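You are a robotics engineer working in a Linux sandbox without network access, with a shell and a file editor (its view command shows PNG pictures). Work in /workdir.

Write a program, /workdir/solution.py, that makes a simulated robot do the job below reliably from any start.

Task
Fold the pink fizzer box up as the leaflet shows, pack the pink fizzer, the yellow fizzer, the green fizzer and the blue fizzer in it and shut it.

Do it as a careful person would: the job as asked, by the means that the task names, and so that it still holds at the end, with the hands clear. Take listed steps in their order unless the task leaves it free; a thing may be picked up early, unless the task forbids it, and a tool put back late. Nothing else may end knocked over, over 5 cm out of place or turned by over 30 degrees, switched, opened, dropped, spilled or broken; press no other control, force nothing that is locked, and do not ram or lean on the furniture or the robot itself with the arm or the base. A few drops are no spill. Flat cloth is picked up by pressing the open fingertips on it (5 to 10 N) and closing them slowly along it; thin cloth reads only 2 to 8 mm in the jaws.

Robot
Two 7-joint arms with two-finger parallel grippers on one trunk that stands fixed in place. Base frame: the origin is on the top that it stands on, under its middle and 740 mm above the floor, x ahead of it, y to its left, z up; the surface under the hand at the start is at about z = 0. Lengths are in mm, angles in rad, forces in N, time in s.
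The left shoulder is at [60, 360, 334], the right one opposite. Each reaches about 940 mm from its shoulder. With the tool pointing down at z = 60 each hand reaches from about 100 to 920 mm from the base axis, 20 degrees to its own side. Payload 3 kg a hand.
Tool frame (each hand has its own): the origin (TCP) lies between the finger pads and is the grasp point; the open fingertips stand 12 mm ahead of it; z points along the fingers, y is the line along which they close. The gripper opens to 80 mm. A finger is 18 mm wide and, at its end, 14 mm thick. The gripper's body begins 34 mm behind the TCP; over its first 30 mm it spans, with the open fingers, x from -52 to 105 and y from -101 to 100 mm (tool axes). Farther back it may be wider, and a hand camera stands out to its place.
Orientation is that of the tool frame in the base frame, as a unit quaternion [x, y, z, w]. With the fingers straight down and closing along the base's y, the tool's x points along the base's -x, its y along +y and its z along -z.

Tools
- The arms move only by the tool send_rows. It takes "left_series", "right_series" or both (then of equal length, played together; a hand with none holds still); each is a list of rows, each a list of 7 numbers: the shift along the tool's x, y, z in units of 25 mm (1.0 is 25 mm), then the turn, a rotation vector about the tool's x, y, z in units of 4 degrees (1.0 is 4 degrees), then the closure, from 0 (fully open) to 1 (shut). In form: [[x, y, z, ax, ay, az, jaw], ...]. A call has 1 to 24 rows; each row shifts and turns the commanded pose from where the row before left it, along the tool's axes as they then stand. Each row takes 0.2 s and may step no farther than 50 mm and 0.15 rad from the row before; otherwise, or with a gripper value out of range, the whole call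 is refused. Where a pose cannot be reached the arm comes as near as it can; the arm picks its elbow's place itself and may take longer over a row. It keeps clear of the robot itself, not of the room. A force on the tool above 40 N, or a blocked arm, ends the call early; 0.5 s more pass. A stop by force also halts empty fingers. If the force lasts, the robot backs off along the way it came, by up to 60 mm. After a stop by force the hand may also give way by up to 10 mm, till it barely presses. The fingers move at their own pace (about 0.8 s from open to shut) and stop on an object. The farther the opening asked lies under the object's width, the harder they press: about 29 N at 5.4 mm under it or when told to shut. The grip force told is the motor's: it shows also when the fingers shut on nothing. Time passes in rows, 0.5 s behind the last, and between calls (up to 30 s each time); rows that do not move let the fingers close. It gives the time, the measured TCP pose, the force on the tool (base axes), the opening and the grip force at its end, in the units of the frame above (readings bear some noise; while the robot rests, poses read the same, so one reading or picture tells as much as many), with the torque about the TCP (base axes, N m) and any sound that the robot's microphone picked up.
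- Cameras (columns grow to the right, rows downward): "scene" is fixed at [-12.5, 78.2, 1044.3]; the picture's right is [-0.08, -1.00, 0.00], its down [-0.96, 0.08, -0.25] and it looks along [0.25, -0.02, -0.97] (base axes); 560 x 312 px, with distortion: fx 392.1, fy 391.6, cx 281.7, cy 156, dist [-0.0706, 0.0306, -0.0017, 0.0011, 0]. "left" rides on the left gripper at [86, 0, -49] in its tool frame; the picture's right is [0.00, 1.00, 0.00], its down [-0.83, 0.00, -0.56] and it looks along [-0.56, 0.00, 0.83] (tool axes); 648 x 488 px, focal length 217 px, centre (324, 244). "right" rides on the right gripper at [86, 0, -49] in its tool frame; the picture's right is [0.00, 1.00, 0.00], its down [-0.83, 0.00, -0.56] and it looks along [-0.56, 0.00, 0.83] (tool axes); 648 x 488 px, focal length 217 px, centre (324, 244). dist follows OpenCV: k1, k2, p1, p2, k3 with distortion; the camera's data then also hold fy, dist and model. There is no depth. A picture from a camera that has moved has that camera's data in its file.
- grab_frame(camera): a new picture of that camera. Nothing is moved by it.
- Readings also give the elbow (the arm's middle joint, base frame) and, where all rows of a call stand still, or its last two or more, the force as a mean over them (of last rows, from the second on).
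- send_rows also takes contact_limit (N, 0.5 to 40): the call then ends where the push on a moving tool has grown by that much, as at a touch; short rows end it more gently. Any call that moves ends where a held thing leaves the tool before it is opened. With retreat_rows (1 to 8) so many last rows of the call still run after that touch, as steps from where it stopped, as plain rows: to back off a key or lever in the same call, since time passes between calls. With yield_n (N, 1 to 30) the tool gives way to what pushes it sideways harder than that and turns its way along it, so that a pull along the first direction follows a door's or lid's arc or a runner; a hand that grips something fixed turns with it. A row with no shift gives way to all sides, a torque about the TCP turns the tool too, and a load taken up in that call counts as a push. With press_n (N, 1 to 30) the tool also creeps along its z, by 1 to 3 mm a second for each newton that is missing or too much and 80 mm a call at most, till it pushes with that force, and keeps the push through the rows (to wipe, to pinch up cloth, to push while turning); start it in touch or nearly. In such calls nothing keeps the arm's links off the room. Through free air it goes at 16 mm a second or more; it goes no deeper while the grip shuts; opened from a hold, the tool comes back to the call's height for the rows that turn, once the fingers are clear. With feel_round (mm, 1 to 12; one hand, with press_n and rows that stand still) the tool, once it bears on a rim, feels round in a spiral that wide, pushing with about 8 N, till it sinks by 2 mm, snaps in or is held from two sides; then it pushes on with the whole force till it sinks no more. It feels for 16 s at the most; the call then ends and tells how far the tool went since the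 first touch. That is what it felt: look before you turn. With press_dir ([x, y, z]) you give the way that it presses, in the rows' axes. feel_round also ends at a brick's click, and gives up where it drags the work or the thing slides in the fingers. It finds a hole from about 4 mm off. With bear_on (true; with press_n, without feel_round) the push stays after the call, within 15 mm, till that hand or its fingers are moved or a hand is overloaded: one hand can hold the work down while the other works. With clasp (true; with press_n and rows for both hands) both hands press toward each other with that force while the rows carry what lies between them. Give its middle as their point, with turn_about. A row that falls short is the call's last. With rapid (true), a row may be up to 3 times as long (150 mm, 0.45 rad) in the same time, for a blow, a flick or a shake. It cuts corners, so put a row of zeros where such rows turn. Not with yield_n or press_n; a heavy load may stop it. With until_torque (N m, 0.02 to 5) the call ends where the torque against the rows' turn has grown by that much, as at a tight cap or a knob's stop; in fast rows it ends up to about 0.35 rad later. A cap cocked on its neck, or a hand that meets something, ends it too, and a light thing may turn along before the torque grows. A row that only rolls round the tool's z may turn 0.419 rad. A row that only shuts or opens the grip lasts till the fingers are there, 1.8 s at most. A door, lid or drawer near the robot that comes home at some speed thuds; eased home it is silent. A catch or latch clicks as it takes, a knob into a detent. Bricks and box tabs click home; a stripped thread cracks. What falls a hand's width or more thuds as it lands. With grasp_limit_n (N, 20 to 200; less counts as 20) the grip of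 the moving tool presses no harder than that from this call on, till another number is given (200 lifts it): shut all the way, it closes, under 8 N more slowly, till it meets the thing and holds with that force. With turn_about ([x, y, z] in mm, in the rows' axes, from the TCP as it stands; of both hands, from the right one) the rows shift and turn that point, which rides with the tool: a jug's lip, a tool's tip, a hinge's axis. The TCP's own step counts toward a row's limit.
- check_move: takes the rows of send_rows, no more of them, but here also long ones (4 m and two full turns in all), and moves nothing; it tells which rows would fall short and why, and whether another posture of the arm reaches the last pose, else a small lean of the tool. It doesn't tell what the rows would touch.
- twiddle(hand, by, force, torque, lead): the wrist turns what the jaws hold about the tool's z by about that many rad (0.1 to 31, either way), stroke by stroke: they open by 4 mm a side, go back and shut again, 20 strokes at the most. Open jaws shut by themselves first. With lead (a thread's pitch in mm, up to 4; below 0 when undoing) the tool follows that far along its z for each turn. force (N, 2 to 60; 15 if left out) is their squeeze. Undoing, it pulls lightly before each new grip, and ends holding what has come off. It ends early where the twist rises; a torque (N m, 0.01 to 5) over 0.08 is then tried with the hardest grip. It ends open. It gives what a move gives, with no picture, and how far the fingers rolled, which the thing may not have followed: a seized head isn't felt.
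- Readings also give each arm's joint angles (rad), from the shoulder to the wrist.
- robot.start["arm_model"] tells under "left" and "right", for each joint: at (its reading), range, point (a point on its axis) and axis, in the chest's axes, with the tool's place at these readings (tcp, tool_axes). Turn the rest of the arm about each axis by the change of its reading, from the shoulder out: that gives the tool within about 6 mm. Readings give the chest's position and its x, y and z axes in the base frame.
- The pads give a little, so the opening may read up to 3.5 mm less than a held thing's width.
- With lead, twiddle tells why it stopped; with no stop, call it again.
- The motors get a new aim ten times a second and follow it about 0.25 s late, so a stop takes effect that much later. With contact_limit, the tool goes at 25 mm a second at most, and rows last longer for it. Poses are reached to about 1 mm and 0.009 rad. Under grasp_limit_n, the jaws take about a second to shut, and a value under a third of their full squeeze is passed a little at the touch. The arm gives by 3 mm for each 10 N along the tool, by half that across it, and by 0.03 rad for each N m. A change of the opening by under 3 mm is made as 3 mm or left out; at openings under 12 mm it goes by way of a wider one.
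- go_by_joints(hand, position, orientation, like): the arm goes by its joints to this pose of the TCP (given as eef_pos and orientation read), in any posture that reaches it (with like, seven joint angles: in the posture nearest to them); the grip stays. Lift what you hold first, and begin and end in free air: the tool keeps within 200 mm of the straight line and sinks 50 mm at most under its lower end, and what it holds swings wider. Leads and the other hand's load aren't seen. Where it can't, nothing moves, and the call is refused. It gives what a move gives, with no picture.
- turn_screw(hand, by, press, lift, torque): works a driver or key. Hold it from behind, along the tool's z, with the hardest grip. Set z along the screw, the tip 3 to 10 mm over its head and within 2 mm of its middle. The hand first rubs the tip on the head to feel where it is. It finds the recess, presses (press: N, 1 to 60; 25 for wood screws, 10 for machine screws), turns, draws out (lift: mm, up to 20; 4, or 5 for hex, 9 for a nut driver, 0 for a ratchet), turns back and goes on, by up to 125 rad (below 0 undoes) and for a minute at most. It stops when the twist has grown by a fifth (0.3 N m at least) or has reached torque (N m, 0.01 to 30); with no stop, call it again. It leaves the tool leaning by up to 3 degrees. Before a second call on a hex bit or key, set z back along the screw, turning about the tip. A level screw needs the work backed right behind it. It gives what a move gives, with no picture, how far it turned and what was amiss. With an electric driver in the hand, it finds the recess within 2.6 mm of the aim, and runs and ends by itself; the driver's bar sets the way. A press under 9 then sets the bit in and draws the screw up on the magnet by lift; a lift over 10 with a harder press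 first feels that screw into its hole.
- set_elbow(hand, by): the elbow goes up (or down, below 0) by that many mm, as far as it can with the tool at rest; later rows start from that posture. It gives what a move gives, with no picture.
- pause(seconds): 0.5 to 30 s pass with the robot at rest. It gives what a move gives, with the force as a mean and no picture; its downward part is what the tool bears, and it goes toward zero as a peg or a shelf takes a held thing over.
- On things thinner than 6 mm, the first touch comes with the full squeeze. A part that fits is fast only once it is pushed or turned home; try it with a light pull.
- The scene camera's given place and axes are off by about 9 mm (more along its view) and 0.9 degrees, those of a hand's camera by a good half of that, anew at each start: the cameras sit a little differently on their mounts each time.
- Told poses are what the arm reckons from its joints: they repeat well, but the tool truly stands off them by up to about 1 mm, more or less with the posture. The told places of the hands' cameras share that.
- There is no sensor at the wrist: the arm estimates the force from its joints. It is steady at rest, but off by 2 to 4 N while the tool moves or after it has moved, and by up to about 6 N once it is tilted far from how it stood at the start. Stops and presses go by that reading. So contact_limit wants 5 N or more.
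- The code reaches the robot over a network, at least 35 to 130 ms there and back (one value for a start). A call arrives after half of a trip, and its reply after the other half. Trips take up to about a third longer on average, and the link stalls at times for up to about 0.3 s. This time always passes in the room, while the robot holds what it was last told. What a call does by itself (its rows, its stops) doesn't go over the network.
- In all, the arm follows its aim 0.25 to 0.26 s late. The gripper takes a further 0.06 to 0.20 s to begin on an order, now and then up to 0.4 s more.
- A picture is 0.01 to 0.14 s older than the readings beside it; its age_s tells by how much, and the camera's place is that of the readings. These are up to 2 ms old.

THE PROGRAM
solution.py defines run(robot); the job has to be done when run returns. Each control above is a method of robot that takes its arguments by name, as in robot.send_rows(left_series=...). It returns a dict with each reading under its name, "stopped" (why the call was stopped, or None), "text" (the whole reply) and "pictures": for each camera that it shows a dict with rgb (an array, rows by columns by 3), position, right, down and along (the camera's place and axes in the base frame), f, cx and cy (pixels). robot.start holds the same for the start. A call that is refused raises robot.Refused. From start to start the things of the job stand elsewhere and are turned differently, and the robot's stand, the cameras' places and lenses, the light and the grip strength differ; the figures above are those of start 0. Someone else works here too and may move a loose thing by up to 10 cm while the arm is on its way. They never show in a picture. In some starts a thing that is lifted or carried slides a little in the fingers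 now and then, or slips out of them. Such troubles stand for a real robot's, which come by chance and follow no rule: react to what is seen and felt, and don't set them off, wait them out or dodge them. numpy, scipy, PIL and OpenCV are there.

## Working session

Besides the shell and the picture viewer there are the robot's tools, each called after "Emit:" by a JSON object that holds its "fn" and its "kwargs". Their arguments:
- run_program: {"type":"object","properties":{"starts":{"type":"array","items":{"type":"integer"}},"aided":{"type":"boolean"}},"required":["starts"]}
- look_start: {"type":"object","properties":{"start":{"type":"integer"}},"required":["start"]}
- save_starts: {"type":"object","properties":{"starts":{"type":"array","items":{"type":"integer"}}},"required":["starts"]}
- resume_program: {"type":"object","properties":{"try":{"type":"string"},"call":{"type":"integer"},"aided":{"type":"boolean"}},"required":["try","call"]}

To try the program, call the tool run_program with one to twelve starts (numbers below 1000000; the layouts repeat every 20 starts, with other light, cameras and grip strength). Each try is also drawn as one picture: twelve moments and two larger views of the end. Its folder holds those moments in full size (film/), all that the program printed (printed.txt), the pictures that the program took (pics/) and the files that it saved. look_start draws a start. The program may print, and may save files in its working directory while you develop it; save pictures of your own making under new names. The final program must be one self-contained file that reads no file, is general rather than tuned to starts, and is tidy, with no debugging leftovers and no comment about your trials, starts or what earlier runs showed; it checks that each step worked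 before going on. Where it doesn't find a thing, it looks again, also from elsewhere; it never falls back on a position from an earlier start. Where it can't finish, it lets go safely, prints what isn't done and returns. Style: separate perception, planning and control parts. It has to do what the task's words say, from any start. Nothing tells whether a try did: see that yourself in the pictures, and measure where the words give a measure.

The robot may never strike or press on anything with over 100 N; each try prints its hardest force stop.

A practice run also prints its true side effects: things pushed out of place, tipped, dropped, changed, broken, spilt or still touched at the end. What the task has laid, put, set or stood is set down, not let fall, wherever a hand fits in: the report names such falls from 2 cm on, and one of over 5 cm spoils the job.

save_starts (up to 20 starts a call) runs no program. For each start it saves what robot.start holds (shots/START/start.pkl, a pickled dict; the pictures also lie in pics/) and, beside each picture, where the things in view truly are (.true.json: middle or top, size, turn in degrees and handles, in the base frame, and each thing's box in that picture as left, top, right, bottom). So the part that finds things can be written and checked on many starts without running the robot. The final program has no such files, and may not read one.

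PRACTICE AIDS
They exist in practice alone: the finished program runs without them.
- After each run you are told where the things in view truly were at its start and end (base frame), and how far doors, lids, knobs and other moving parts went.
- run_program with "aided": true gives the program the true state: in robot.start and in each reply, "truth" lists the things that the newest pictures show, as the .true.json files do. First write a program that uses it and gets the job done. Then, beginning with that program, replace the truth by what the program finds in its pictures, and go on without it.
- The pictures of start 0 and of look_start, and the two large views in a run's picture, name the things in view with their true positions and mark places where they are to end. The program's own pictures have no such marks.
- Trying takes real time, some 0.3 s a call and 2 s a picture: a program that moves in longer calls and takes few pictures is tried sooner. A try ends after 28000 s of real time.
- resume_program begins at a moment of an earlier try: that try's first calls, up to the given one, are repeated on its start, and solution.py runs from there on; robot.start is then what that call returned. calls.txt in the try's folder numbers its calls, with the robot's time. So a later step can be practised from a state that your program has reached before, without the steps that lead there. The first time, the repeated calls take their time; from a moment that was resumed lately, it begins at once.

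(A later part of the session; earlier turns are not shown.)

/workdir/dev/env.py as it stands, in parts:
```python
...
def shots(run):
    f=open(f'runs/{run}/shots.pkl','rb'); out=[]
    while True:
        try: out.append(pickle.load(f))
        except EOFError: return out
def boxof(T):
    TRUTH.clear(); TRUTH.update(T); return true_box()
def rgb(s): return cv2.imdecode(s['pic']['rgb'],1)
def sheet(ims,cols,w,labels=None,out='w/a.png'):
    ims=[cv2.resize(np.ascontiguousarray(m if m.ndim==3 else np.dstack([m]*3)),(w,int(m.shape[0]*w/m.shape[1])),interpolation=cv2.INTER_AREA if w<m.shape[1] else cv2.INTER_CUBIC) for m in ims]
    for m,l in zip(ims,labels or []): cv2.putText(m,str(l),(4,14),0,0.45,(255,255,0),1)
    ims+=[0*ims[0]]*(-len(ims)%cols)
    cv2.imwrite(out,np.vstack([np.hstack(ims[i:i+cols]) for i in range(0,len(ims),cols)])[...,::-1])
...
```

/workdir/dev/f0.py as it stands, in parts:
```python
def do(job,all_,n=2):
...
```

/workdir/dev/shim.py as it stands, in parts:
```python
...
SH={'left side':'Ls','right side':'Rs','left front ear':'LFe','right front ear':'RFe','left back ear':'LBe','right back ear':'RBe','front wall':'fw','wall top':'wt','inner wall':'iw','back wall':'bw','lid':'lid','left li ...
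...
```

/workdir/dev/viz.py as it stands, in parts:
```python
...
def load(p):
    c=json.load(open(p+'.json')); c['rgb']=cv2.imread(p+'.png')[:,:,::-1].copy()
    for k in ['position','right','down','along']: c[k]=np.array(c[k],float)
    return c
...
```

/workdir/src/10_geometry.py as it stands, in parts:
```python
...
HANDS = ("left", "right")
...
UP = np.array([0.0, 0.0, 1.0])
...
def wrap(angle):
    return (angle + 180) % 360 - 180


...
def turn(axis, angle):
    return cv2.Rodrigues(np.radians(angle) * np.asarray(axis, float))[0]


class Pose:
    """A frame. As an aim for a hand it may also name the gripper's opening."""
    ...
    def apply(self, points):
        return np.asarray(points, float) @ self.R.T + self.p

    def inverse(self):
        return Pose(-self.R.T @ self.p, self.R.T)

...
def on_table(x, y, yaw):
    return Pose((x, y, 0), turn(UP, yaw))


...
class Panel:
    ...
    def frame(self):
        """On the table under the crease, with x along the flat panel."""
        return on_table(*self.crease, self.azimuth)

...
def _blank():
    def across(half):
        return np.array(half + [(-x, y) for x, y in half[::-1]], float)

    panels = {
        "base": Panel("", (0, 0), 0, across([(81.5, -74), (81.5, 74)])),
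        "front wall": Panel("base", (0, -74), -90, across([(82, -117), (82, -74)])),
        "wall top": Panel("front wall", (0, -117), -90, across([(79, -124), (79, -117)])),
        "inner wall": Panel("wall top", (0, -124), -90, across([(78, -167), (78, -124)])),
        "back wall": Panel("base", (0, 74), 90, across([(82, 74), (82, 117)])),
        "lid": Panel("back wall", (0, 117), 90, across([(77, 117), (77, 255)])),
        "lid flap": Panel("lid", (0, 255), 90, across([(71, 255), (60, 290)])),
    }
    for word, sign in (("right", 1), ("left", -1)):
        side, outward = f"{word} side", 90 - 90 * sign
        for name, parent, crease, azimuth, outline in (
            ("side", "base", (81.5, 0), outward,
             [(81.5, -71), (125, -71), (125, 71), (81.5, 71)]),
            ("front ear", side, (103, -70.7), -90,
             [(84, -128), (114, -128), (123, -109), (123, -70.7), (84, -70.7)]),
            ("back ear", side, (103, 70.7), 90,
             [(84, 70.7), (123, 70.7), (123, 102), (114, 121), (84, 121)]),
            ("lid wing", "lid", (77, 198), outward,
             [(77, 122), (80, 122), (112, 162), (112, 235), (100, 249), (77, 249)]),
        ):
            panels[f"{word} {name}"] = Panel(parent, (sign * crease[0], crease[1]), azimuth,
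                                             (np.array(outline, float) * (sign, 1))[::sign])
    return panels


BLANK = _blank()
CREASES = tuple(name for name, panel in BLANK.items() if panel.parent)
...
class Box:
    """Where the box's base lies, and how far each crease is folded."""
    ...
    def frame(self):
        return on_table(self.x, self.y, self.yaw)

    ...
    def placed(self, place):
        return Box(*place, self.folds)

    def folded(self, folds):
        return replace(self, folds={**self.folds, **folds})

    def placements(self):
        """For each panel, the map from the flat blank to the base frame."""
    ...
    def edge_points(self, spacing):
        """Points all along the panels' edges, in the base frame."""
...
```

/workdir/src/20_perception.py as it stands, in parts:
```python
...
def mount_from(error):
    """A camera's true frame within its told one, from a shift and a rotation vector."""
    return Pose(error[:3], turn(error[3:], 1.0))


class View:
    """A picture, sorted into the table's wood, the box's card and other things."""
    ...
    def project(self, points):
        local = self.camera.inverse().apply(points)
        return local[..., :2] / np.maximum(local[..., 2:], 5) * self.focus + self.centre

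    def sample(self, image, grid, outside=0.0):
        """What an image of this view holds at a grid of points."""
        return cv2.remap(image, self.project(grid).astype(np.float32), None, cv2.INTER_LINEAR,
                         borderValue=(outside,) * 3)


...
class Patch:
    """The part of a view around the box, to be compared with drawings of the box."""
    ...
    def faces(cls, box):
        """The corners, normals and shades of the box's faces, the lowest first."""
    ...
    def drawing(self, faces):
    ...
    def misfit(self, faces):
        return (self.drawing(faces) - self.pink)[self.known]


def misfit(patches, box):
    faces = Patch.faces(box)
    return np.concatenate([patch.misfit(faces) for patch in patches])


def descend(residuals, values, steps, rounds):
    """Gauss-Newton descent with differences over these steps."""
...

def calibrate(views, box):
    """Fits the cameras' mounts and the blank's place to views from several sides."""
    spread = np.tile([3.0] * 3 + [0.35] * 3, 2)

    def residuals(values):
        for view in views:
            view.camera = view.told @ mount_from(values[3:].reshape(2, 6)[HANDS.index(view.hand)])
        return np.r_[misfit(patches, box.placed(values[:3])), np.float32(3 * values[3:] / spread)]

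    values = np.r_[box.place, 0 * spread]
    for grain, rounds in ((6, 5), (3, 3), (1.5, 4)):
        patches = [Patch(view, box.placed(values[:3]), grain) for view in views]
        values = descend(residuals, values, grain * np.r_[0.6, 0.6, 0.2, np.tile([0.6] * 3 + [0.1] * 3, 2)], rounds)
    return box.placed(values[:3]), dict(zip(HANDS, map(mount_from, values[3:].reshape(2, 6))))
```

View /workdir/w/a.png

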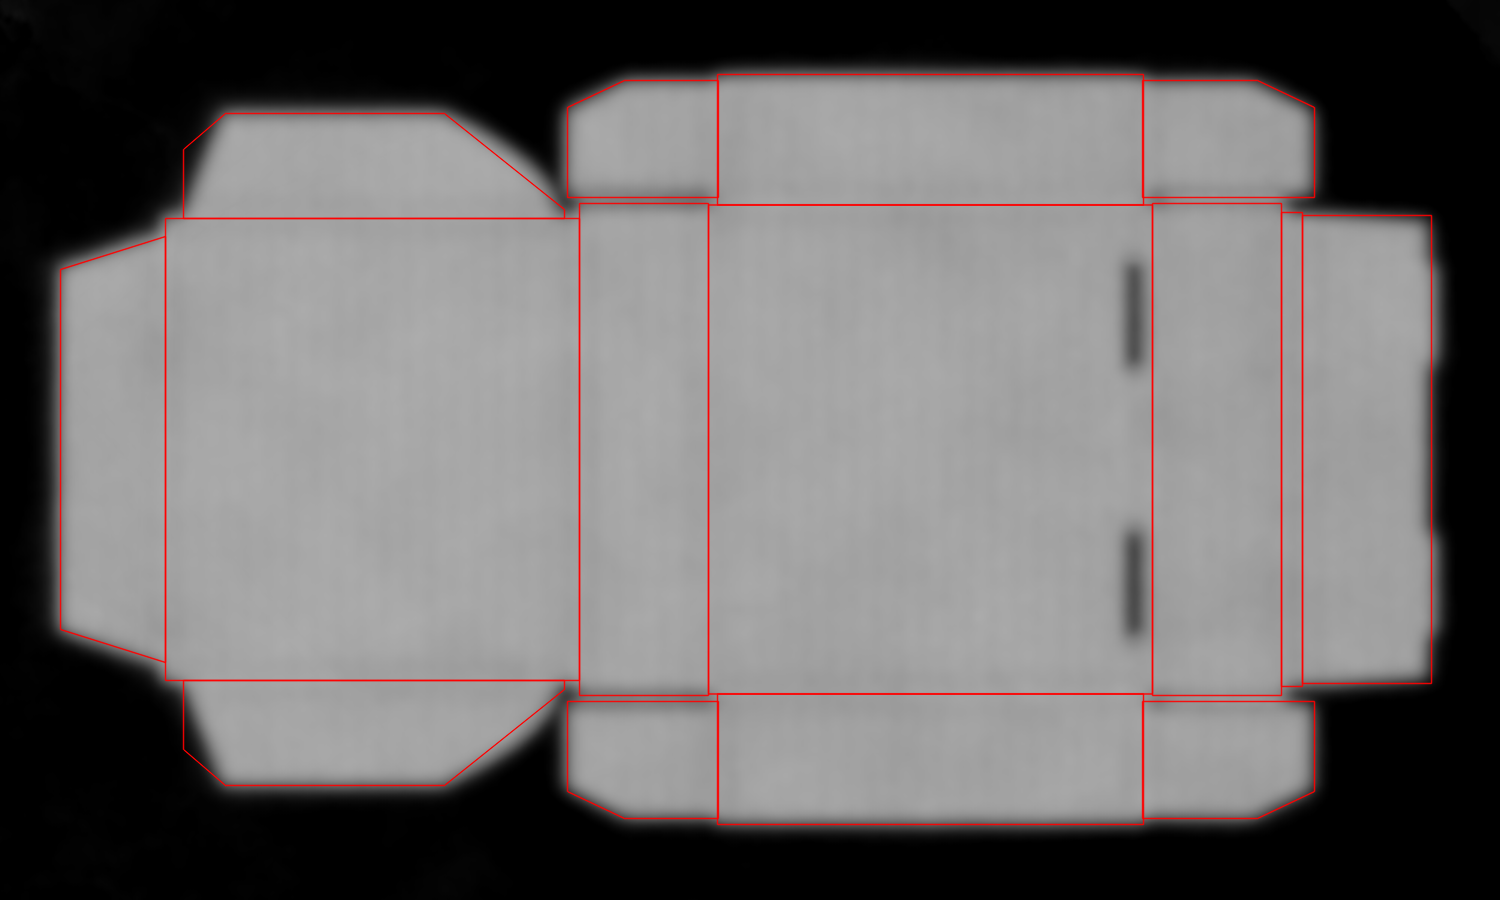

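```bash
cd /workdir && python3 - <<'E'
import numpy as np,cv2
m=np.load('w/mos.npy').astype(float); m=(m[:,1:]+m[:,:0:-1])/2; lv=np.median(m[m>120])
M=cv2.resize(m,None,fx=4,fy=4)>lv/2
c=max(cv2.findContours(M.astype(np.uint8),0,1)[0],key=len); a=cv2.approxPolyDP(c,5,True)[:,0]
p=np.c_[(a[:,0]+.5)/8-.25-149.5,310-((a[:,1]+.5)/8-.25)]; print(p[p[:,0]>0].round(1).tolist())
for y in(-150,-140,-100,0,90,200): r=M[int((310-y+.25)*8)]; print(y,np.ptp(np.nonzero(r)[0])/16)
for x in(0,45,72,95): r=np.nonzero(M[:,int((x+149.75)*8)])[0]; print(x,310.25-r.min()/8,310.25-(r.max()+1)/8)
E
```

```text
[[22.6, -166.1], [34.1, -169.1], [58.6, -168.7], [65.3, -166.3], [72.6, -165.7], [75.4, -163.9], [76.6, -161.3], [78.9, -127.7], [80.3, -121.3], [81.7, -120.3], [82.9, -120.7], [85.6, -125.6], [89.1, -127.4], [110.9, -127.1], [115.6, -122.6], [121.9, -109.7], [123.3, -104.1], [123.2, -76.2], [124.8, -68.4], [125.4, 54.4], [125.1, 67.4], [123.3, 76.3], [123.1, 100.7], [115.7, 117.1], [111.7, 121.3], [88.6, 122.3], [82.6, 118.8], [81.2, 119.2], [80.1, 121.1], [81.2, 123.4], [88.4, 127.2], [97.6, 136.3], [106.6, 149.9], [112.3, 162.1], [113.1, 173.4], [112.6, 233.7], [108.8, 237.9], [83.2, 247.9], [80.2, 250.1], [77.3, 255.4], [72.1, 260.1], [62.8, 286.1], [59.1, 290.7], [22.3, 291.7]]
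-150 77.5625
-140 78.1875
-100 123.3125
0 125.4375
90 123.4375
200 113.0625
0 291.625 -166.25
45 291.625 -169.0
72 260.25 -165.75
95 243.5 -127.75
```

```bash
cd /workdir && python3 - <<'E'
import re
p='src/10_geometry.py'; s=open(p).read()
s=s.replace("[(77, 122), (80, 122), (112, 162), (112, 235), (100, 249), (77, 249)]","[(77, 120), (96, 133), (112.5, 160), (112.5, 237), (77, 250)]")
s=s.replace("across([(71, 255), (60, 290)])","across([(73.5, 255), (61, 291)])")
open(p,'w').write(s)
p='src/20_perception.py'; s=open(p).read()
s=s[:s.index('def calibrate')]+'''def calibrate(views, box):
    """The blank's place and the cameras' mounts that best explain views from several sides."""
    spread, points, sights = np.array([3.0] * 3 + [0.35] * 3), box.edge_points(20), []
    for view in views:
        def unlike(error):
            view.camera = view.told @ mount_from(error)
            return np.r_[misfit([patch], box), np.float32(0.1 * error / spread)]

        error = 0 * spread
        for grain in (5, 1.5):
            patch = Patch(view, box, grain)
            error = descend(unlike, error, 0.3 * grain * spread * (1, 1, 2, 1, 1, 2), 5)
        unlike(error)
        seen = points[view.sample(view.other, points[None], 1)[0] == 0]
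        sights.append((view, box.frame.inverse().apply(seen), view.project(seen)))

    def mounts(values):
        return dict(zip(HANDS, map(mount_from, values[3:].reshape(2, 6) * spread)))

    def offsets(values):
        for view in views:
            view.camera = view.told @ mounts(values)[view.hand]
        return np.concatenate([values[3:]] + [(view.project(on_table(*values[:3]).apply(seen)) - pixels).ravel()
                                              for view, seen, pixels in sights])

    values = least_squares(offsets, np.r_[box.place, np.zeros(12)]).x
    offsets(values)
    return box.placed(values[:3]), mounts(values)


'''
open(p,'w').write(s)
E
cat >> dev/env.py <<'E'
def exact(T):
    "the true box, its place refined from the panels' rounded middles"
    b=boxof(T); 
    if max(map(abs,b.folds.values()))>1: return b
    mid={'lid':(0,186),'lid flap':(0,272.7),'front wall':(0,-95.5),'back wall':(0,95.5),'left side':(-103.2,0),'right side':(103.2,0),'wall top':(0,-120.5)}
    P=[((0,0),T['pink fizzer box']['centre'][:2])]+[(m,T['pink fizzer box '+n]['centre'][:2]) for n,m in mid.items() if 'pink fizzer box '+n in T]
    f=lambda v:np.concatenate([on_table(*v).apply((*m,0))[:2]-c for m,c in P])
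    return b.placed(least_squares(f,b.place,loss='cauchy').x)
def view(s,M=None): return View(s['hand'],{**s['pic'],'rgb':rgb(s)},M[s['hand']] if M else Pose())
E
cat > dev/t.py <<'E'
from env import *
for r in sorted(glob.glob('runs/10[23]*')):
    S=shots(r[5:])[:8]; b0=exact(S[-1]['truth']); t=time.time(); V=[view(s) for s in S]
    b,M=calibrate(V,b0.placed(b0.place+(6,-5,2))); e=b.place-b0.place
    b,M=calibrate(V,b)
    print(r[9:],'%.1fs'%(time.time()-t),e,b.place-b0.place,*['%s %s'%(m.p,np.degrees(Rotation.from_matrix(m.R).as_rotvec())) for m in M.values()])
E
python3 dev/t.py
```

```text
start20 2.8s [-1.9  0.6  0.3] [-1.8  0.7  0.2] [-2.4 -1.3 -6.9] [ 0.1 -0.3  0.1] [ 4.7  0.9 -7.4] [ 0.1 -0.4 -0.1]
start21 2.5s [-1.4  1.   0. ] [-1.4  0.9  0. ] [-0.6  2.5 -0.7] [-0.1  0.   0.6] [-3.7 -2.3 -3.4] [-0.1 -0.1 -0.2]
start25 2.6s [-0.6 -0.1 -0.1] [-0.3  0.1 -0.2] [-0.7  0.6 -4.6] [-0.4  0.3  0.5] [ 3.1  2.3 -4.1] [-0.1 -0.3  0.1]
start29 2.0s [ 0.  -0.7  0.2] [ 0.2 -0.5  0.2] [ 7.9 -3.   1.3] [-0.1 -0.  -0.9] [-0.4 -0.5 -2.8] [ 0.6  0.4 -0.4]
start34 1.9s [-0.7  0.2  0.1] [-0.9  0.4  0.2] [0.5 2.  1.3] [-0.2 -0.6 -0.2] [-2.   2.9 -6.9] [-0.2  0.3 -0.3]
start35 2.0s [ 1.8 -0.2  0.2] [1.8 0.2 0. ] [4.3 0.4 3.9] [-0.3  0.2  0.2] [-3.4 -3.  -6.3] [0.1 0.2 0.5]
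start3 2.9s [-0.4 -1.6  0.1] [-0.5 -1.5  0.1] [-1.5  4.4  5.9] [ 0.1  0.4 -0.3] [-5.2 -1.3 -4.5] [ 0.4 -0.3  0. ]
start4 2.4s [-0.4 -1.1  0.1] [-0.2 -1.   0. ] [-1.7  0.4  7.4] [-0.1 -0.8  0.2] [-2.8 -3.2 -0.4] [-0.4  0.3  0.2]
start5 1.9s [ 0.1 -0.1 -0.1] [ 0.2  0.  -0.2] [2.2 0.3 2.2] [-0.1  0.4 -0.4] [-1.8 -2.   7.5] [ 0.1 -0.2 -0.1]
start6 2.1s [-2.8 -0.4  0.1] [-2.5 -0.4  0.1] [ 0.7 -3.4  0.2] [0.2 0.3 0.2] [-3.9 -1.3  2.1] [-0.   0.1 -0.6]
```

```bash
cd /workdir && cat > dev/t.py <<'E'
from env import *
import env
src=open('src/20_perception.py').read(); src=src[src.index('def calibrate'):]; src=src[:src.index('    def mounts')].replace('def calibrate','def sights_of')+'    return sights\n'; exec(src)
D=[]
for r in sorted(glob.glob('runs/10[23]*')):
    S=shots(r[5:])[:8]; b0=exact(S[-1]['truth']); V=[view(s) for s in S]
    D.append((r,b0.place,[(v.hand,v.told.p,v.told.R,P,px) for v,P,px in sights_of(V,b0)]))
pickle.dump(D,open('w/sights.pkl','wb')); print({k:v for k,v in S[0]['pic'].items() if k!='rgb'})
E
python3 dev/t.py; cat > dev/t2.py <<'E'
from env import *
np.set_printoptions(precision=2)
for r,pl,SS in pickle.load(open('w/sights.pkl','rb')):
    o=[]
    for sf in (1e-6,1):
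      for h in HANDS:
        def f(v,split=False):
            out=[]
            for hh,p,R,P,px in SS:
                if hh!=h: continue
                l=(Pose(p,R)@mount_from(v[3:9]*([3]*3+[.35]*3))).inverse().apply(on_table(*v[:3]).apply(P)); u=l[:,:2]/l[:,2:]
                u=u*(1+sf*.01*v[9]+sf*.02*v[10]*(u*u).sum(1,keepdims=True)); out.append((u*217+(324,244)-px).ravel())
            return out if split else np.concatenate(out+[v[3:]])
        v=least_squares(f,np.r_[pl,np.zeros(8)]).x
        o.append('%s %.2f %s'%((v[:2]-pl[:2]).round(1),np.concatenate(f(v,1)).std(),v[9:].round(1) if sf==1 else ''))
    print(r[9:],*o,sep=' | ')
E
python3 dev/t2.py
```

```text
{'position': array([336.3, 210.2, 423.8]), 'right': array([-0.,  1., -0.]), 'down': array([1. , 0. , 0.3]), 'along': array([ 0.3, -0. , -1. ]), 'f': 216.7, 'cx': 324.0, 'cy': 244.0, 'age_s': 0.047}
start20 | [-2.4 -0.3] 0.15  | [-1.6  1.9] 0.14  | [-2.4 -0.4] 0.15 [-0.2  0. ] | [-1.7  2. ] 0.12 [-1.2 -0. ]
start21 | [-1.4 -1. ] 0.10  | [-1.8  2. ] 0.11  | [-1.5 -1. ] 0.10 [-0.2 -0. ] | [-1.8  2.1] 0.09 [-0.9  0.1]
start25 | [ 1.  -1.8] 0.10  | [0.1 1.1] 0.13  | [ 0.8 -1.7] 0.10 [-0.6 -0. ] | [0.  1.1] 0.11 [-0.8  0.1]
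start29 | [-1.8 -1. ] 0.17  | [-0.5 -0.7] 0.14  | [-1.7 -1.1] 0.16 [0.2 0. ] | [-0.4 -0.4] 0.09 [-1.3 -0.1]
start34 | [-2.  -1.4] 0.21  | [-1.   0.9] 0.11  | [-2.  -1.2] 0.20 [ 0.6 -0.1] | [-0.9  0.9] 0.10 [-0.5 -0.3]
start35 | [ 1.9 -0. ] 0.10  | [6.3 2.5] 0.20  | [ 1.8 -0.1] 0.09 [-0.2 -0.1] | [4.9 1.7] 0.12 [-0.9 -0.2]
start3 | [-0.5 -1.7] 0.17  | [-0.1 -1.2] 0.14  | [-0.3 -1.8] 0.15 [1. 0.] | [-0.1 -1.1] 0.11 [-1.1 -0. ]
start4 | [-0.9 -2.1] 0.16  | [-1.  -1.2] 0.13  | [-0.9 -2. ] 0.16 [ 0.1 -0. ] | [-0.9 -1. ] 0.11 [-0.8 -0. ]
start5 | [ 0.9 -3. ] 0.10  | [-0.5  0.6] 0.14  | [ 1.  -3.1] 0.09 [-0.2  0.1] | [-0.5  0.6] 0.12 [-0.4  0.2]
start6 | [-1.6 -2.7] 0.14  | [-2.8  0.2] 0.11  | [-1.5 -2.7] 0.14 [0.1 0. ] | [-2.7  0.3] 0.10 [-0.5 -0. ]
```

```bash
cd /workdir && cat >> src/20_perception.py <<'E'
class Ground:
    """Maps of the table seen from above, with x along their first axis."""

    LOW, HIGH = np.array([-100, -750]), np.array([900, 850])

    def __init__(self, cell):
        self.cell = cell
        self.grid = np.dstack(np.meshgrid(*map(np.arange, self.LOW, self.HIGH, (cell, cell)), 0.0, indexing="ij"))

    def match(self, layers, yaws, bias=0.0):
        """The place at which a pattern scores best, and that score.

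        Each layer is a map and the pattern's points that are to lie on its high values.
        """
        rows, columns = self.grid.shape[:2]
        reach, best = 320 // self.cell, (-np.inf, None)
        layers = [(np.pad(np.float32(image), reach), np.array(points)) for image, points in layers]
        for yaw in yaws:
            score = sum(image[i:i + rows, j:j + columns] for image, points in layers for i, j in
                        np.rint(points[:, :2] @ turn(UP, -yaw)[:2, :2] / self.cell).astype(int) + reach)
            score = score / sum(len(points) for _, points in layers) + bias
            if score.max() > best[0]:
                best = score.max(), (*self.grid.reshape(-1, 3)[score.argmax(), :2], yaw)
        return best[::-1]


def search_box(views, box, yaws):
    """The box at the place where its panels lie on pink in all views, and how well they do."""
    ground, points = Ground(8), []
    for name, placement in box.placed((0, 0, 0)).placements().items():
        corners = np.pad(BLANK[name].outline, ((0, 0), (0, 1)))
        rim = np.vstack([corners, (corners + np.roll(corners, 1, 0)) / 2])
        points += list(placement.apply(0.85 * rim + 0.15 * corners.mean(0)))
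    levels, layers = np.rint(np.array(points)[:, 2] / 14) * 14, []
    pinks = [np.where(view.other, np.nan, (view.pink / 0.1).clip(0, 2) - 1).astype(np.float32) for view in views]
    for level in np.unique(levels):
        votes = np.fmin.reduce([view.sample(pink, ground.grid + level * UP, np.nan) for view, pink in zip(views, pinks)])
        layers.append((np.nan_to_num(votes, nan=-0.3), np.array(points)[levels == level]))
    place, score = ground.match(layers, yaws)
    return box.placed(place), score


class Fit:
    """Fits the box's place and folds to some views. What they don't show stays as in a guess."""

    STEPS = np.array([0.6, 0.6, 0.25] + [{"back wall": 0.3, "lid": 0.3, "front wall": 0.6}.get(name, 1.2)
                                         for name in CREASES])

    def __init__(self, patches, guess):
        self.patches, self.guess = patches, np.r_[guess.place, [guess.folds[name] for name in CREASES]]
        self.values = self.guess

    @staticmethod
    def box_of(values):
        return Box(*values[:3], dict(zip(CREASES, values[3:])))

    def residuals(self, values):
        change = (values - self.guess)[3:]
        doubt = 0.25 * change / (1 + (change / 12) ** 2) ** 0.4
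        return np.r_[misfit(self.patches, self.box_of(values)), np.float32(doubt),
                     np.float32(np.minimum(values[3:], 0))]

    def cost(self, values):
        return np.square(self.residuals(values)).sum()

    def refine(self, grain, rounds):
        self.values = descend(self.residuals, self.values, grain * self.STEPS, rounds)

    def sweep(self):
        """Tries each crease over its whole range, with the next panel following or not."""
        for i, name in enumerate(CREASES, 3):
            alone = np.eye(len(self.values))[i]
            onward = [0] * 3 + [BLANK[other].parent == name and BLANK[other].azimuth == BLANK[name].azimuth
                                for other in CREASES]
            self.values = min([self.values] + [self.values + (angle - self.values[i]) * way
                                               for way in np.unique([alone, alone - onward], axis=0)
                                               for angle in range(0, 113, 8)], key=self.cost)


def fit_box(views, guesses):
    """The box that matches the views best, starting from each of the guesses."""
    coarse, fine = ([Patch(view, guesses[0], grain) for view in views] for grain in (3.5, 1.2))
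    fits = [Fit(coarse, guess) for guess in guesses]
    for fit in fits:
        for _ in range(2):
            fit.refine(3.5, 3)
            fit.sweep()
        fit.patches = fine
        fit.refine(1.5, 4)
    return Fit.box_of(min(fits, key=lambda fit: fit.cost(fit.values)).values)


E
cat > dev/pt.py <<'E'
from env import *
from multiprocessing import Pool
cv2.setNumThreads(1)
def nominal(old,new):
    f={}
    for n in CREASES:
        if abs(new.folds[n]-old.folds[n])>9:
            c={'side':[0,22,80,90],'ear':[0,87],'wing':[0,20,90],'flap':[0,62,86],'front wall':[0,31,90],'top':[0,85],'inner wall':[0,94],'back wall':[0,41,87],'lid':[0,8,93]}
            f[n]=min([v for k in c if n.endswith(k) for v in c[k]],key=lambda v:abs(v-new.folds[n]))
    return f
def one(r):
    S=shots(r); b0=exact(S[7]['truth']); V=[view(s) for s in S[:8]]; t=time.time()
    b,sc=search_box(V,Box(0,0,0),range(0,360,4)); out=['%s search %s %.2f %.1fs'%(r,wrap(b.place-b0.place),sc,time.time()-t)]
    b,M=calibrate(V,b); L=[i for i,s in enumerate(S) if s['tag']=='look']; old=b0; E=[]; res={}
    for i,j in zip(L[::2],L[1::2]):
        V=[view(S[k],M) for k in(i,j)]; T=exact(S[j]['truth']); t=time.time(); f=nominal(old,T); old=T
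        G=[search_box(V,g,b.yaw+np.arange(-60,61,4)) for g in [b.folded(f)]+[b]*bool(f)]; t1=time.time()-t
        b=fit_box(V,[g for g,_ in G]); e=wrap(b.place-T.place); d={n:b.folds[n]-T.folds[n] for n in CREASES}; E.append(np.r_[e,list(d.values())]); res[j]=b
        if abs(e).max()>2.5 or max(map(abs,d.values()))>3.5: out.append(' %d %.1f/%.1fs %.2f %s '%(j,t1,time.time()-t,G[0][1],e)+' '.join('%s=%.0f%+.0f'%(SH[n],T.folds[n],d[n]) for n in CREASES if abs(d[n])>3.5))
    pickle.dump((M,res),open('w/fit_%s.pkl'%r,'wb'))
    return '\n'.join(out[:int(os.environ.get('N',9))]+['  mean %s\n  std  %s'%(np.mean(E,0),np.std(E,0))])
if __name__=='__main__':
    print([SH[n] for n in CREASES])
    with Pool(2) as p:
        for o in p.imap(one,sys.argv[1:]): print(o,flush=True)
E
cd dev; time python3 pt.py 103_start3 103_start4 103_start6 102_start35
```

```text
['fw', 'wt', 'iw', 'bw', 'lid', 'fl', 'Rs', 'RFe', 'RBe', 'Rw', 'Ls', 'LFe', 'LBe', 'Lw']
103_start3 search [  17.2 -115.6  175.8] 0.43 0.2s
 7 0.1/0.9s 0.69 [  31.3 -116.3  178.5] fw=-0+4 bw=-0+5 lid=0-5 fl=0-5 Rs=0-4 Ls=0-4 LBe=0+8 Lw=0+19
 11 0.1/1.8s 0.68 [  30.1 -115.9  179. ] fw=0+5 bw=-0+7 lid=0-7 fl=-0-5 Ls=22-26 LBe=0+9 Lw=0+20
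 14 0.1/1.0s 0.71 [  17.9 -118.3  178.4] fw=0+5 fl=-0-5 Rw=0+5 Ls=22-25 LBe=0+8 Lw=-0+24
 17 0.1/1.0s 0.73 [ -16.5 -122.1  178.3] fw=0+8 bw=-0+6 lid=0-5 Rw=0+9 Ls=21-25 LBe=0+4 Lw=-0+16
 21 0.1/1.8s 0.63 [ -10.8 -122.4  177.7] fw=0+9 bw=-0+6 lid=0-5 fl=-0-4 Rs=78-80 Rw=0+9 Ls=21-25 LBe=0+9 Lw=0+40
 25 0.1/1.9s 0.39 [ -21.6 -120.5  178.1] fw=0+7 bw=-0+4 Rs=78-82 RFe=0+10 Rw=0+64 Lw=0+72
 29 0.1/2.4s 0.38 [ -21.8 -121.3  178.3] fw=0+6 Rs=72-75 RFe=85-75 Rw=0+62 Lw=0+74
 33 0.2/2.1s 0.38 [ -18.7 -121.5  176.8] fw=0+6 bw=-0+5 lid=0-4 Rs=73-57 RFe=85-87 Rw=0+74 LBe=-1-4 Lw=0+67
  mean [ -9.4 -92.9 152.  -49.8 -52.2 -50.5  14.2  22.4  19.1 -22.5 -69.5 -34.2  48.4  -6.5 -65.9 -53.1  41. ]
  std  [27.1 42.5 92.  43.6 41.7 44.5 24.7 31.4 73.1 36.7 37.3 36.6 41.5 15.4 40.9 41.2 34.3]
103_start4 search [-47.9 -94.3 174.2] 0.56 0.2s
 7 0.0/1.0s 0.67 [ -53.6 -110.   176.9] bw=-0+4 lid=0-4 Rs=0+15 RFe=-0-4 Rw=0+8 Ls=0-4 Lw=0+11
 11 0.1/2.6s 0.66 [ -50.4 -109.5  176.7] fw=0+8 bw=-0+6 lid=0-5 fl=0-5 Rs=22-6 Rw=0+10 LBe=0+5 Lw=0+17
 14 0.0/0.9s 0.66 [ -29.9 -118.8  177.5] fw=0+5 bw=0+7 lid=-0-6 fl=-0-4 Rs=22-18 Rw=-0+15 Ls=0-5 LBe=0+6 Lw=0+20
 18 0.1/2.1s 0.57 [ -25.2 -118.7 -179.4] fw=0+8 bw=-0+7 lid=0-7 fl=-0-4 Rs=21+49 Rw=-0+52 Ls=79-77 LBe=-0+7 Lw=1+20
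 22 0.1/1.9s 0.40 [ -21.4 -121.6  178.8] fw=0+4 bw=0+7 lid=-0-7 fl=-0-5 Rs=84-4 RFe=-1-5 Rw=-0+74 Ls=79-10 LBe=-0+7 Lw=1+69
 26 0.1/1.9s 0.51 [ -21.7 -121.3  178. ] fw=0+6 bw=-0+5 lid=0-4 fl=-0-4 RFe=84+4 Rw=0+76 Ls=79-15 Lw=1+65
 30 0.1/1.9s 0.59 [ -20.5 -120.7  178. ] fw=-0+6 bw=-0+6 lid=0-5 fl=-0-4 RFe=84+5 Rw=0+74 Ls=74-11 LBe=89-86 Lw=1+62
 33 0.1/0.9s 0.61 [   3.  -123.3  178.1] fw=0+6 bw=-0+4 RFe=84-87 Rw=0+74 Ls=79-15 LBe=89-91 Lw=1+52
  mean [-10.9 -91.1  98.  -34.7 -37.8 -25.3  11.   61.8  21.5   4.2 -65.  -51.7  52.9 -49.2   8.  -57.6  15.5]
  std  [ 19.4  80.2 143.8  35.2  39.2  46.9  25.1  93.   59.3  11.4  37.6  37.7  26.3  37.3  64.7  39.7  63.1]
103_start6 search [-53.8 -91.8 174.7] 0.58 0.1s
 7 0.0/1.0s 0.73 [ -52.6 -109.4  178.2] wt=-0+8 Rs=0+6 Ls=0-4 Lw=0+15
 10 0.1/0.9s 0.71 [ -21.8 -119.4 -179.9] bw=-0+5 RFe=0-4 Rw=-0+8 Ls=0-6 LFe=-0-5 LBe=0+5 Lw=0+15
 14 0.1/1.8s 0.70 [ -20.7 -120.8 -179.4] bw=-0+7 lid=0-5 fl=0-5 Rs=24-27 RFe=0-5 Rw=0+4 Ls=0-7 LFe=0-5 LBe=0+7 Lw=0+21
 18 0.1/1.8s 0.52 [ -18.7 -119.6 -176.7] bw=-0+5 fl=-0-4 Rs=23+52 RFe=0-4 Rw=0+50 Ls=80-82 LBe=-1+10 Lw=0+28
 22 0.1/1.6s 0.42 [ -14.  -121.6 -177.9] bw=-0+7 lid=0-5 fl=-0-5 RFe=-1-6 Rw=0+70 Ls=80-8 LBe=-1+7 Lw=0+74
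 26 0.1/1.6s 0.50 [ -18.4 -121.  -179.3] bw=-0+5 RFe=84-90 Rw=0+69 Ls=80-4 Lw=0+74
 30 0.1/1.6s 0.54 [ -18.4 -119.8 -179.2] bw=-0+6 RFe=84-88 Rw=0+64 LBe=88-89 Lw=0+74
 33 0.1/0.8s 0.45 [   5.8 -121.6  179.9] bw=-0+4 RFe=84-88 Rw=0+65 LBe=88-90 Lw=0+66
  mean [ -0.3 -85.3 -95.1 -32.7 -22.2 -44.   11.2  17.6  37.7 -14.  -59.6 -44.1  14.8 -46.  -49.5 -36.6  23.2]
  std  [ 23.2  65.1 139.1  38.   38.4  45.4  23.1  33.8  64.6  37.6  40.7  40.4  61.2  42.7  39.9  47.4  50.2]
102_start35 search [ 105.8  -31.  -177.9] 0.48 0.2s
 7 0.0/1.0s 0.66 [108.2 -50.9 178.5] wt=0+5 lid=0-5 fl=0-8 Rs=-0-5 RBe=0+5 Ls=0+4 LFe=-0+5 LBe=0+4 Lw=-0+15
  mean [108.2 -50.9 178.5   3.4   5.4   1.    3.3  -4.9  -8.3  -5.   -3.    5.5   1.9   4.2   4.7   3.9  15.3]
  std  [0. 0. 0. 0. 0. 0. 0. 0. 0. 0. 0. 0. 0. 0. 0. 0. 0.]
real	1m21.460s
user	2m9.018s
sys	0m0.796s
```

```bash
cd /workdir && cat > dev/t.py <<'E'
from env import *
S=shots('103_start3'); b0=exact(S[7]['truth']); V=[view(s) for s in S[:8]]
print(b0.place,[(search_box(V,Box(0,0,0),[y])[0].place,search_box(V,Box(0,0,0),[y])[1]) for y in (196,16)])
ims=[]
for v in V:
    m=v.rgb.copy(); m[v.other>0]*=(.5,.5,1.5); m[(v.wood>0)]*=(.7,1.3,.7); ims.append(m.clip(0,255).astype(np.uint8))
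sheet(ims,4,380)
E
python3 dev/t.py
```

```text
[ 322.8  -66.4 -163.8] [(array([324., -46., 196.]), np.float32(0.28322905)), (array([ 348., -174.,   16.]), np.float32(0.3739167))]
```

View /workdir/w/a.png

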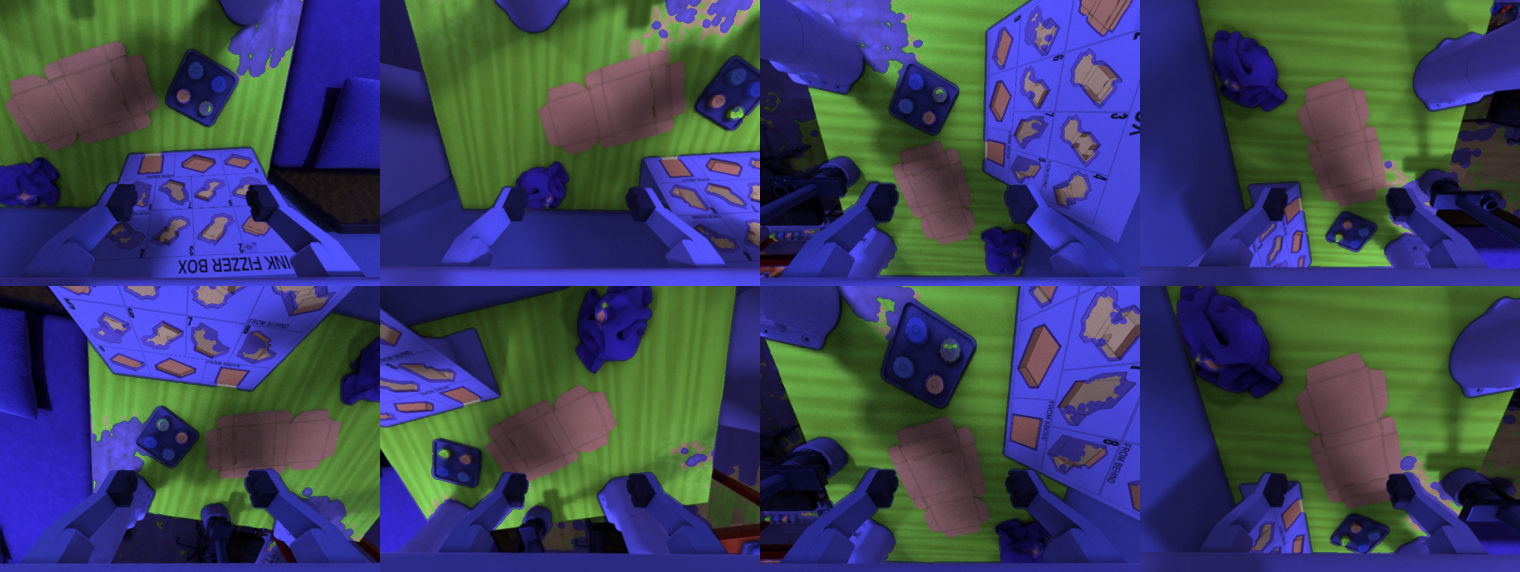

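```bash
cd /workdir && python3 - <<'E'
p='src/20_perception.py'; s=open(p).read()
a=s.index("    pinks = [np.where"); b=s.index("    place, score = ground.match")
s=s[:a]+'''    votes = [np.dstack([(view.pink / 0.1).clip(0, 2) - 1, np.ones_like(view.pink)]) * (view.other == 0)[..., None]
             for view in views]
    for level in np.unique(levels):
        total = sum(view.sample(np.float32(vote), ground.grid + level * UP) for view, vote in zip(views, votes))
        layers.append(((total[..., 0] - 0.03) / (total[..., 1] + 0.1), np.array(points)[levels == level]))
'''+s[b:]
s=s.replace("0.85 * rim + 0.15 *","0.8 * rim + 0.2 *")
open(p,'w').write(s)
E
cat > dev/t.py <<'E'
from env import *
for r in sorted(glob.glob('runs/10[23]*')):
    S=shots(r[5:]); b0=exact(S[7]['truth']); V=[view(s) for s in S[:8]]
    print(r[9:],*['%s %.2f'%(wrap(b.place-b0.place),sc) for y in (0,180) for b,sc in [search_box(V,Box(0,0,0),b0.yaw+y+np.arange(-86,90,4))]])
E
python3 dev/t.py; cd dev; time python3 pt.py 103_start3 103_start4 103_start6
```

```text
start20 [ 2.9 -0.9 -2. ] 0.68 [-77.1  79.1 178. ] 0.67
start21 [2.6 7.3 2. ] 0.71 [ -53.4   95.3 -178. ] 0.71
start25 [ 0.8 -1.3  2. ] 0.72 [ 96.8 -57.3 178. ] 0.68
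start29 [-2.2  0.6 -2. ] 0.71 [-74.2 -79.4 178. ] 0.68
start34 [ 4.1 -2.4 -2. ] 0.69 [-99.9 -50.4 178. ] 0.67
start35 [-6.2  1.   2. ] 0.75 [ 97.8 -47.  178. ] 0.72
start3 [-6.8 -3.6  2. ] 0.77 [  33.2 -107.6 -178. ] 0.73
start4 [0.1 1.7 2. ] 0.78 [ -39.9 -102.3 -178. ] 0.74
start5 [-7.2 -1.3  2. ] 0.78 [ 96.8 -49.3 178. ] 0.77
start6 [-5.8 -3.8 -2. ] 0.77 [-53.8 -99.8 178. ] 0.74
['fw', 'wt', 'iw', 'bw', 'lid', 'fl', 'Rs', 'RFe', 'RBe', 'Rw', 'Ls', 'LFe', 'LBe', 'Lw']
103_start3 search [-6.8 -3.6 -0.2] 0.78 0.2s
 11 0.1/1.8s 0.80 [-0.  -1.   0.1] Ls=22-5
 14 0.0/0.8s 0.80 [-0.3 -1.3  0.1] Ls=22-7
 17 0.1/0.9s 0.82 [ 0.2 -2.1 -0.2] Ls=21-9 LBe=0+5
 21 0.1/1.7s 0.77 [ 0.4 -1.4 -0.4] Ls=21-10 LBe=0+5
 49 0.2/2.7s 0.76 [ 0.3 -1.7 -0.2] wt=85-4 RFe=90-5 LFe=90-6
 52 0.1/1.3s 0.77 [ 0.5 -0.7  0. ] wt=85-5 LFe=90-4
 56 0.2/2.4s 0.82 [ 0.3 -0.2  0.2] iw=94-6 Lw=20-4
 60 0.2/2.2s 0.76 [ 0.6 -0.7  0.3] iw=94-11 Lw=20-6
  mean [ 0.2 -1.2 -0.  -1.1  0.9 -6.5 -0.5  0.9 -2.5  1.2 -2.6  1.6  1.5 -0.3 -2.5  2.1 -1.3]
  std  [0.4 0.6 0.2 1.1 2.2 6.1 1.1 1.5 8.6 0.6 2.3 1.2 1.  3.2 2.8 1.3 1.4]
103_start4 search [0.1 1.7 2.2] 0.79 0.3s
 52 0.2/2.6s 0.80 [ 0.6 -2.1 -0. ] iw=96-5 RFe=90-5 LFe=90-4
 55 0.1/1.3s 0.82 [ 0.  -0.8  0. ] iw=96-7 RFe=90-4 LFe=90-4
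 59 0.2/2.5s 0.79 [-0.2 -0.6  0.1] iw=96-8 RFe=90-5 LFe=90-4
 63 0.1/0.9s 0.81 [-0.4 -0.8  0.5] iw=96-8 RFe=90-5 Rw=20-4 LFe=90-4
 66 0.1/0.9s 0.78 [-0.3 -0.5 -0.1] iw=96-14 RFe=90-5 LFe=90-4
 70 0.1/1.7s 0.74 [-1.  -1.2  0.3] iw=96-11 RFe=90-5 LFe=90-4
 74 0.1/1.8s 0.71 [-0.4 -0.3 -0.1] iw=96-13 RFe=90-4 LFe=90-4
 78 0.1/1.7s 0.71 [-0.4 -0.3 -0.4] wt=83+4 iw=96-13 RFe=90-4
  mean [ 0.2 -1.2  0.1 -1.2  1.2 -7.  -0.5  0.2 -7.7  0.8 -2.3  1.2  0.1  0.9 -2.   1.2 -0.4]
  std  [ 0.5  0.5  0.2  1.3  2.   6.9  2.   2.2 20.5  0.9  2.4  1.   1.4  1.1  2.2  0.8  1.5]
103_start6 search [-5.8 -3.8 -1.3] 0.78 0.1s
 52 0.1/1.6s 0.78 [-1.4 -0.7  0.2] iw=94-6 RFe=90-5 LFe=90-4
 55 0.1/0.9s 0.80 [-1.5  0.9 -0.2] iw=94-7 RFe=90-4 LFe=90-4
 59 0.2/2.2s 0.82 [-1.4  0.5 -0.3] iw=94-7 RFe=90-4 LFe=90-4 Lw=21-5
 63 0.1/1.6s 0.75 [-1.5  0.3  0.1] iw=94-9 RFe=90-4 Lw=20-6
 67 0.1/1.5s 0.69 [-1.6  1.   0.1] iw=94-10
 70 0.1/0.8s 0.72 [-1.2 -0.  -0.1] iw=94-9 RFe=90-4 LFe=90-4
 74 0.1/1.6s 0.70 [-1.1  0.4 -0.1] iw=94-9 RFe=90-5 LFe=90-4
 77 0.1/0.8s 0.68 [-0.9 -0.2  0. ] iw=94-10 RFe=90-5 LFe=90-4
  mean [-1.5 -0.  -0.  -1.   0.5 -4.2  0.2 -0.3 -0.2  1.  -2.1  1.1  0.8  0.9 -2.   1.2 -0.3]
  std  [0.4 0.4 0.2 1.4 1.4 4.5 0.7 0.6 0.8 0.8 2.6 1.  1.2 0.8 2.5 0.9 1.7]
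real	1m24.808s
user	2m14.562s
sys	0m1.331s
```

```bash
cd /workdir && cat > dev/t.py <<'E'
from env import *
ims=[]
for r,js in (('103_start3',[17]),('103_start6',[67]),('103_start4',None),('103_start3',None)):
    S=shots(r); M,res=pickle.load(open('w/fit_%s.pkl'%r,'rb'))
    if not js:
        js=[j for j in res if abs(res[j].folds['lid flap']-boxof(S[j]['truth']).folds['lid flap'])>12]; print(r,[(j,round(res[j].folds['lid flap']),boxof(S[j]['truth']).folds['lid flap']) for j in js])
    for j in js[:1]:
        b=boxof(S[j]['truth']).placed(res[j].place)
        for k in (j-1,j):
            p=Patch(view(S[k],M),b,1.2); d=p.drawing(Patch.faces(b))
            for m in (p.pink*150*(.5+.5*p.known)+20,(p.pink-d)*p.known*200+128):
                m=m[15:-5,15:-15]; z=350/max(m.shape); m=cv2.resize(m,None,fx=z,fy=z,interpolation=cv2.INTER_CUBIC); ims.append(np.pad(m,((0,350-m.shape[0]),(0,350-m.shape[1]))).clip(0,255).astype(np.uint8))
sheet(ims,4,350)
E
python3 dev/t.py
```

```text
103_start4 [(95, 8, 64.8), (98, 6, 64.8), (101, 6, 64.8), (104, 8, 64.8)]
103_start3 [(104, 40, 86.2)]
```

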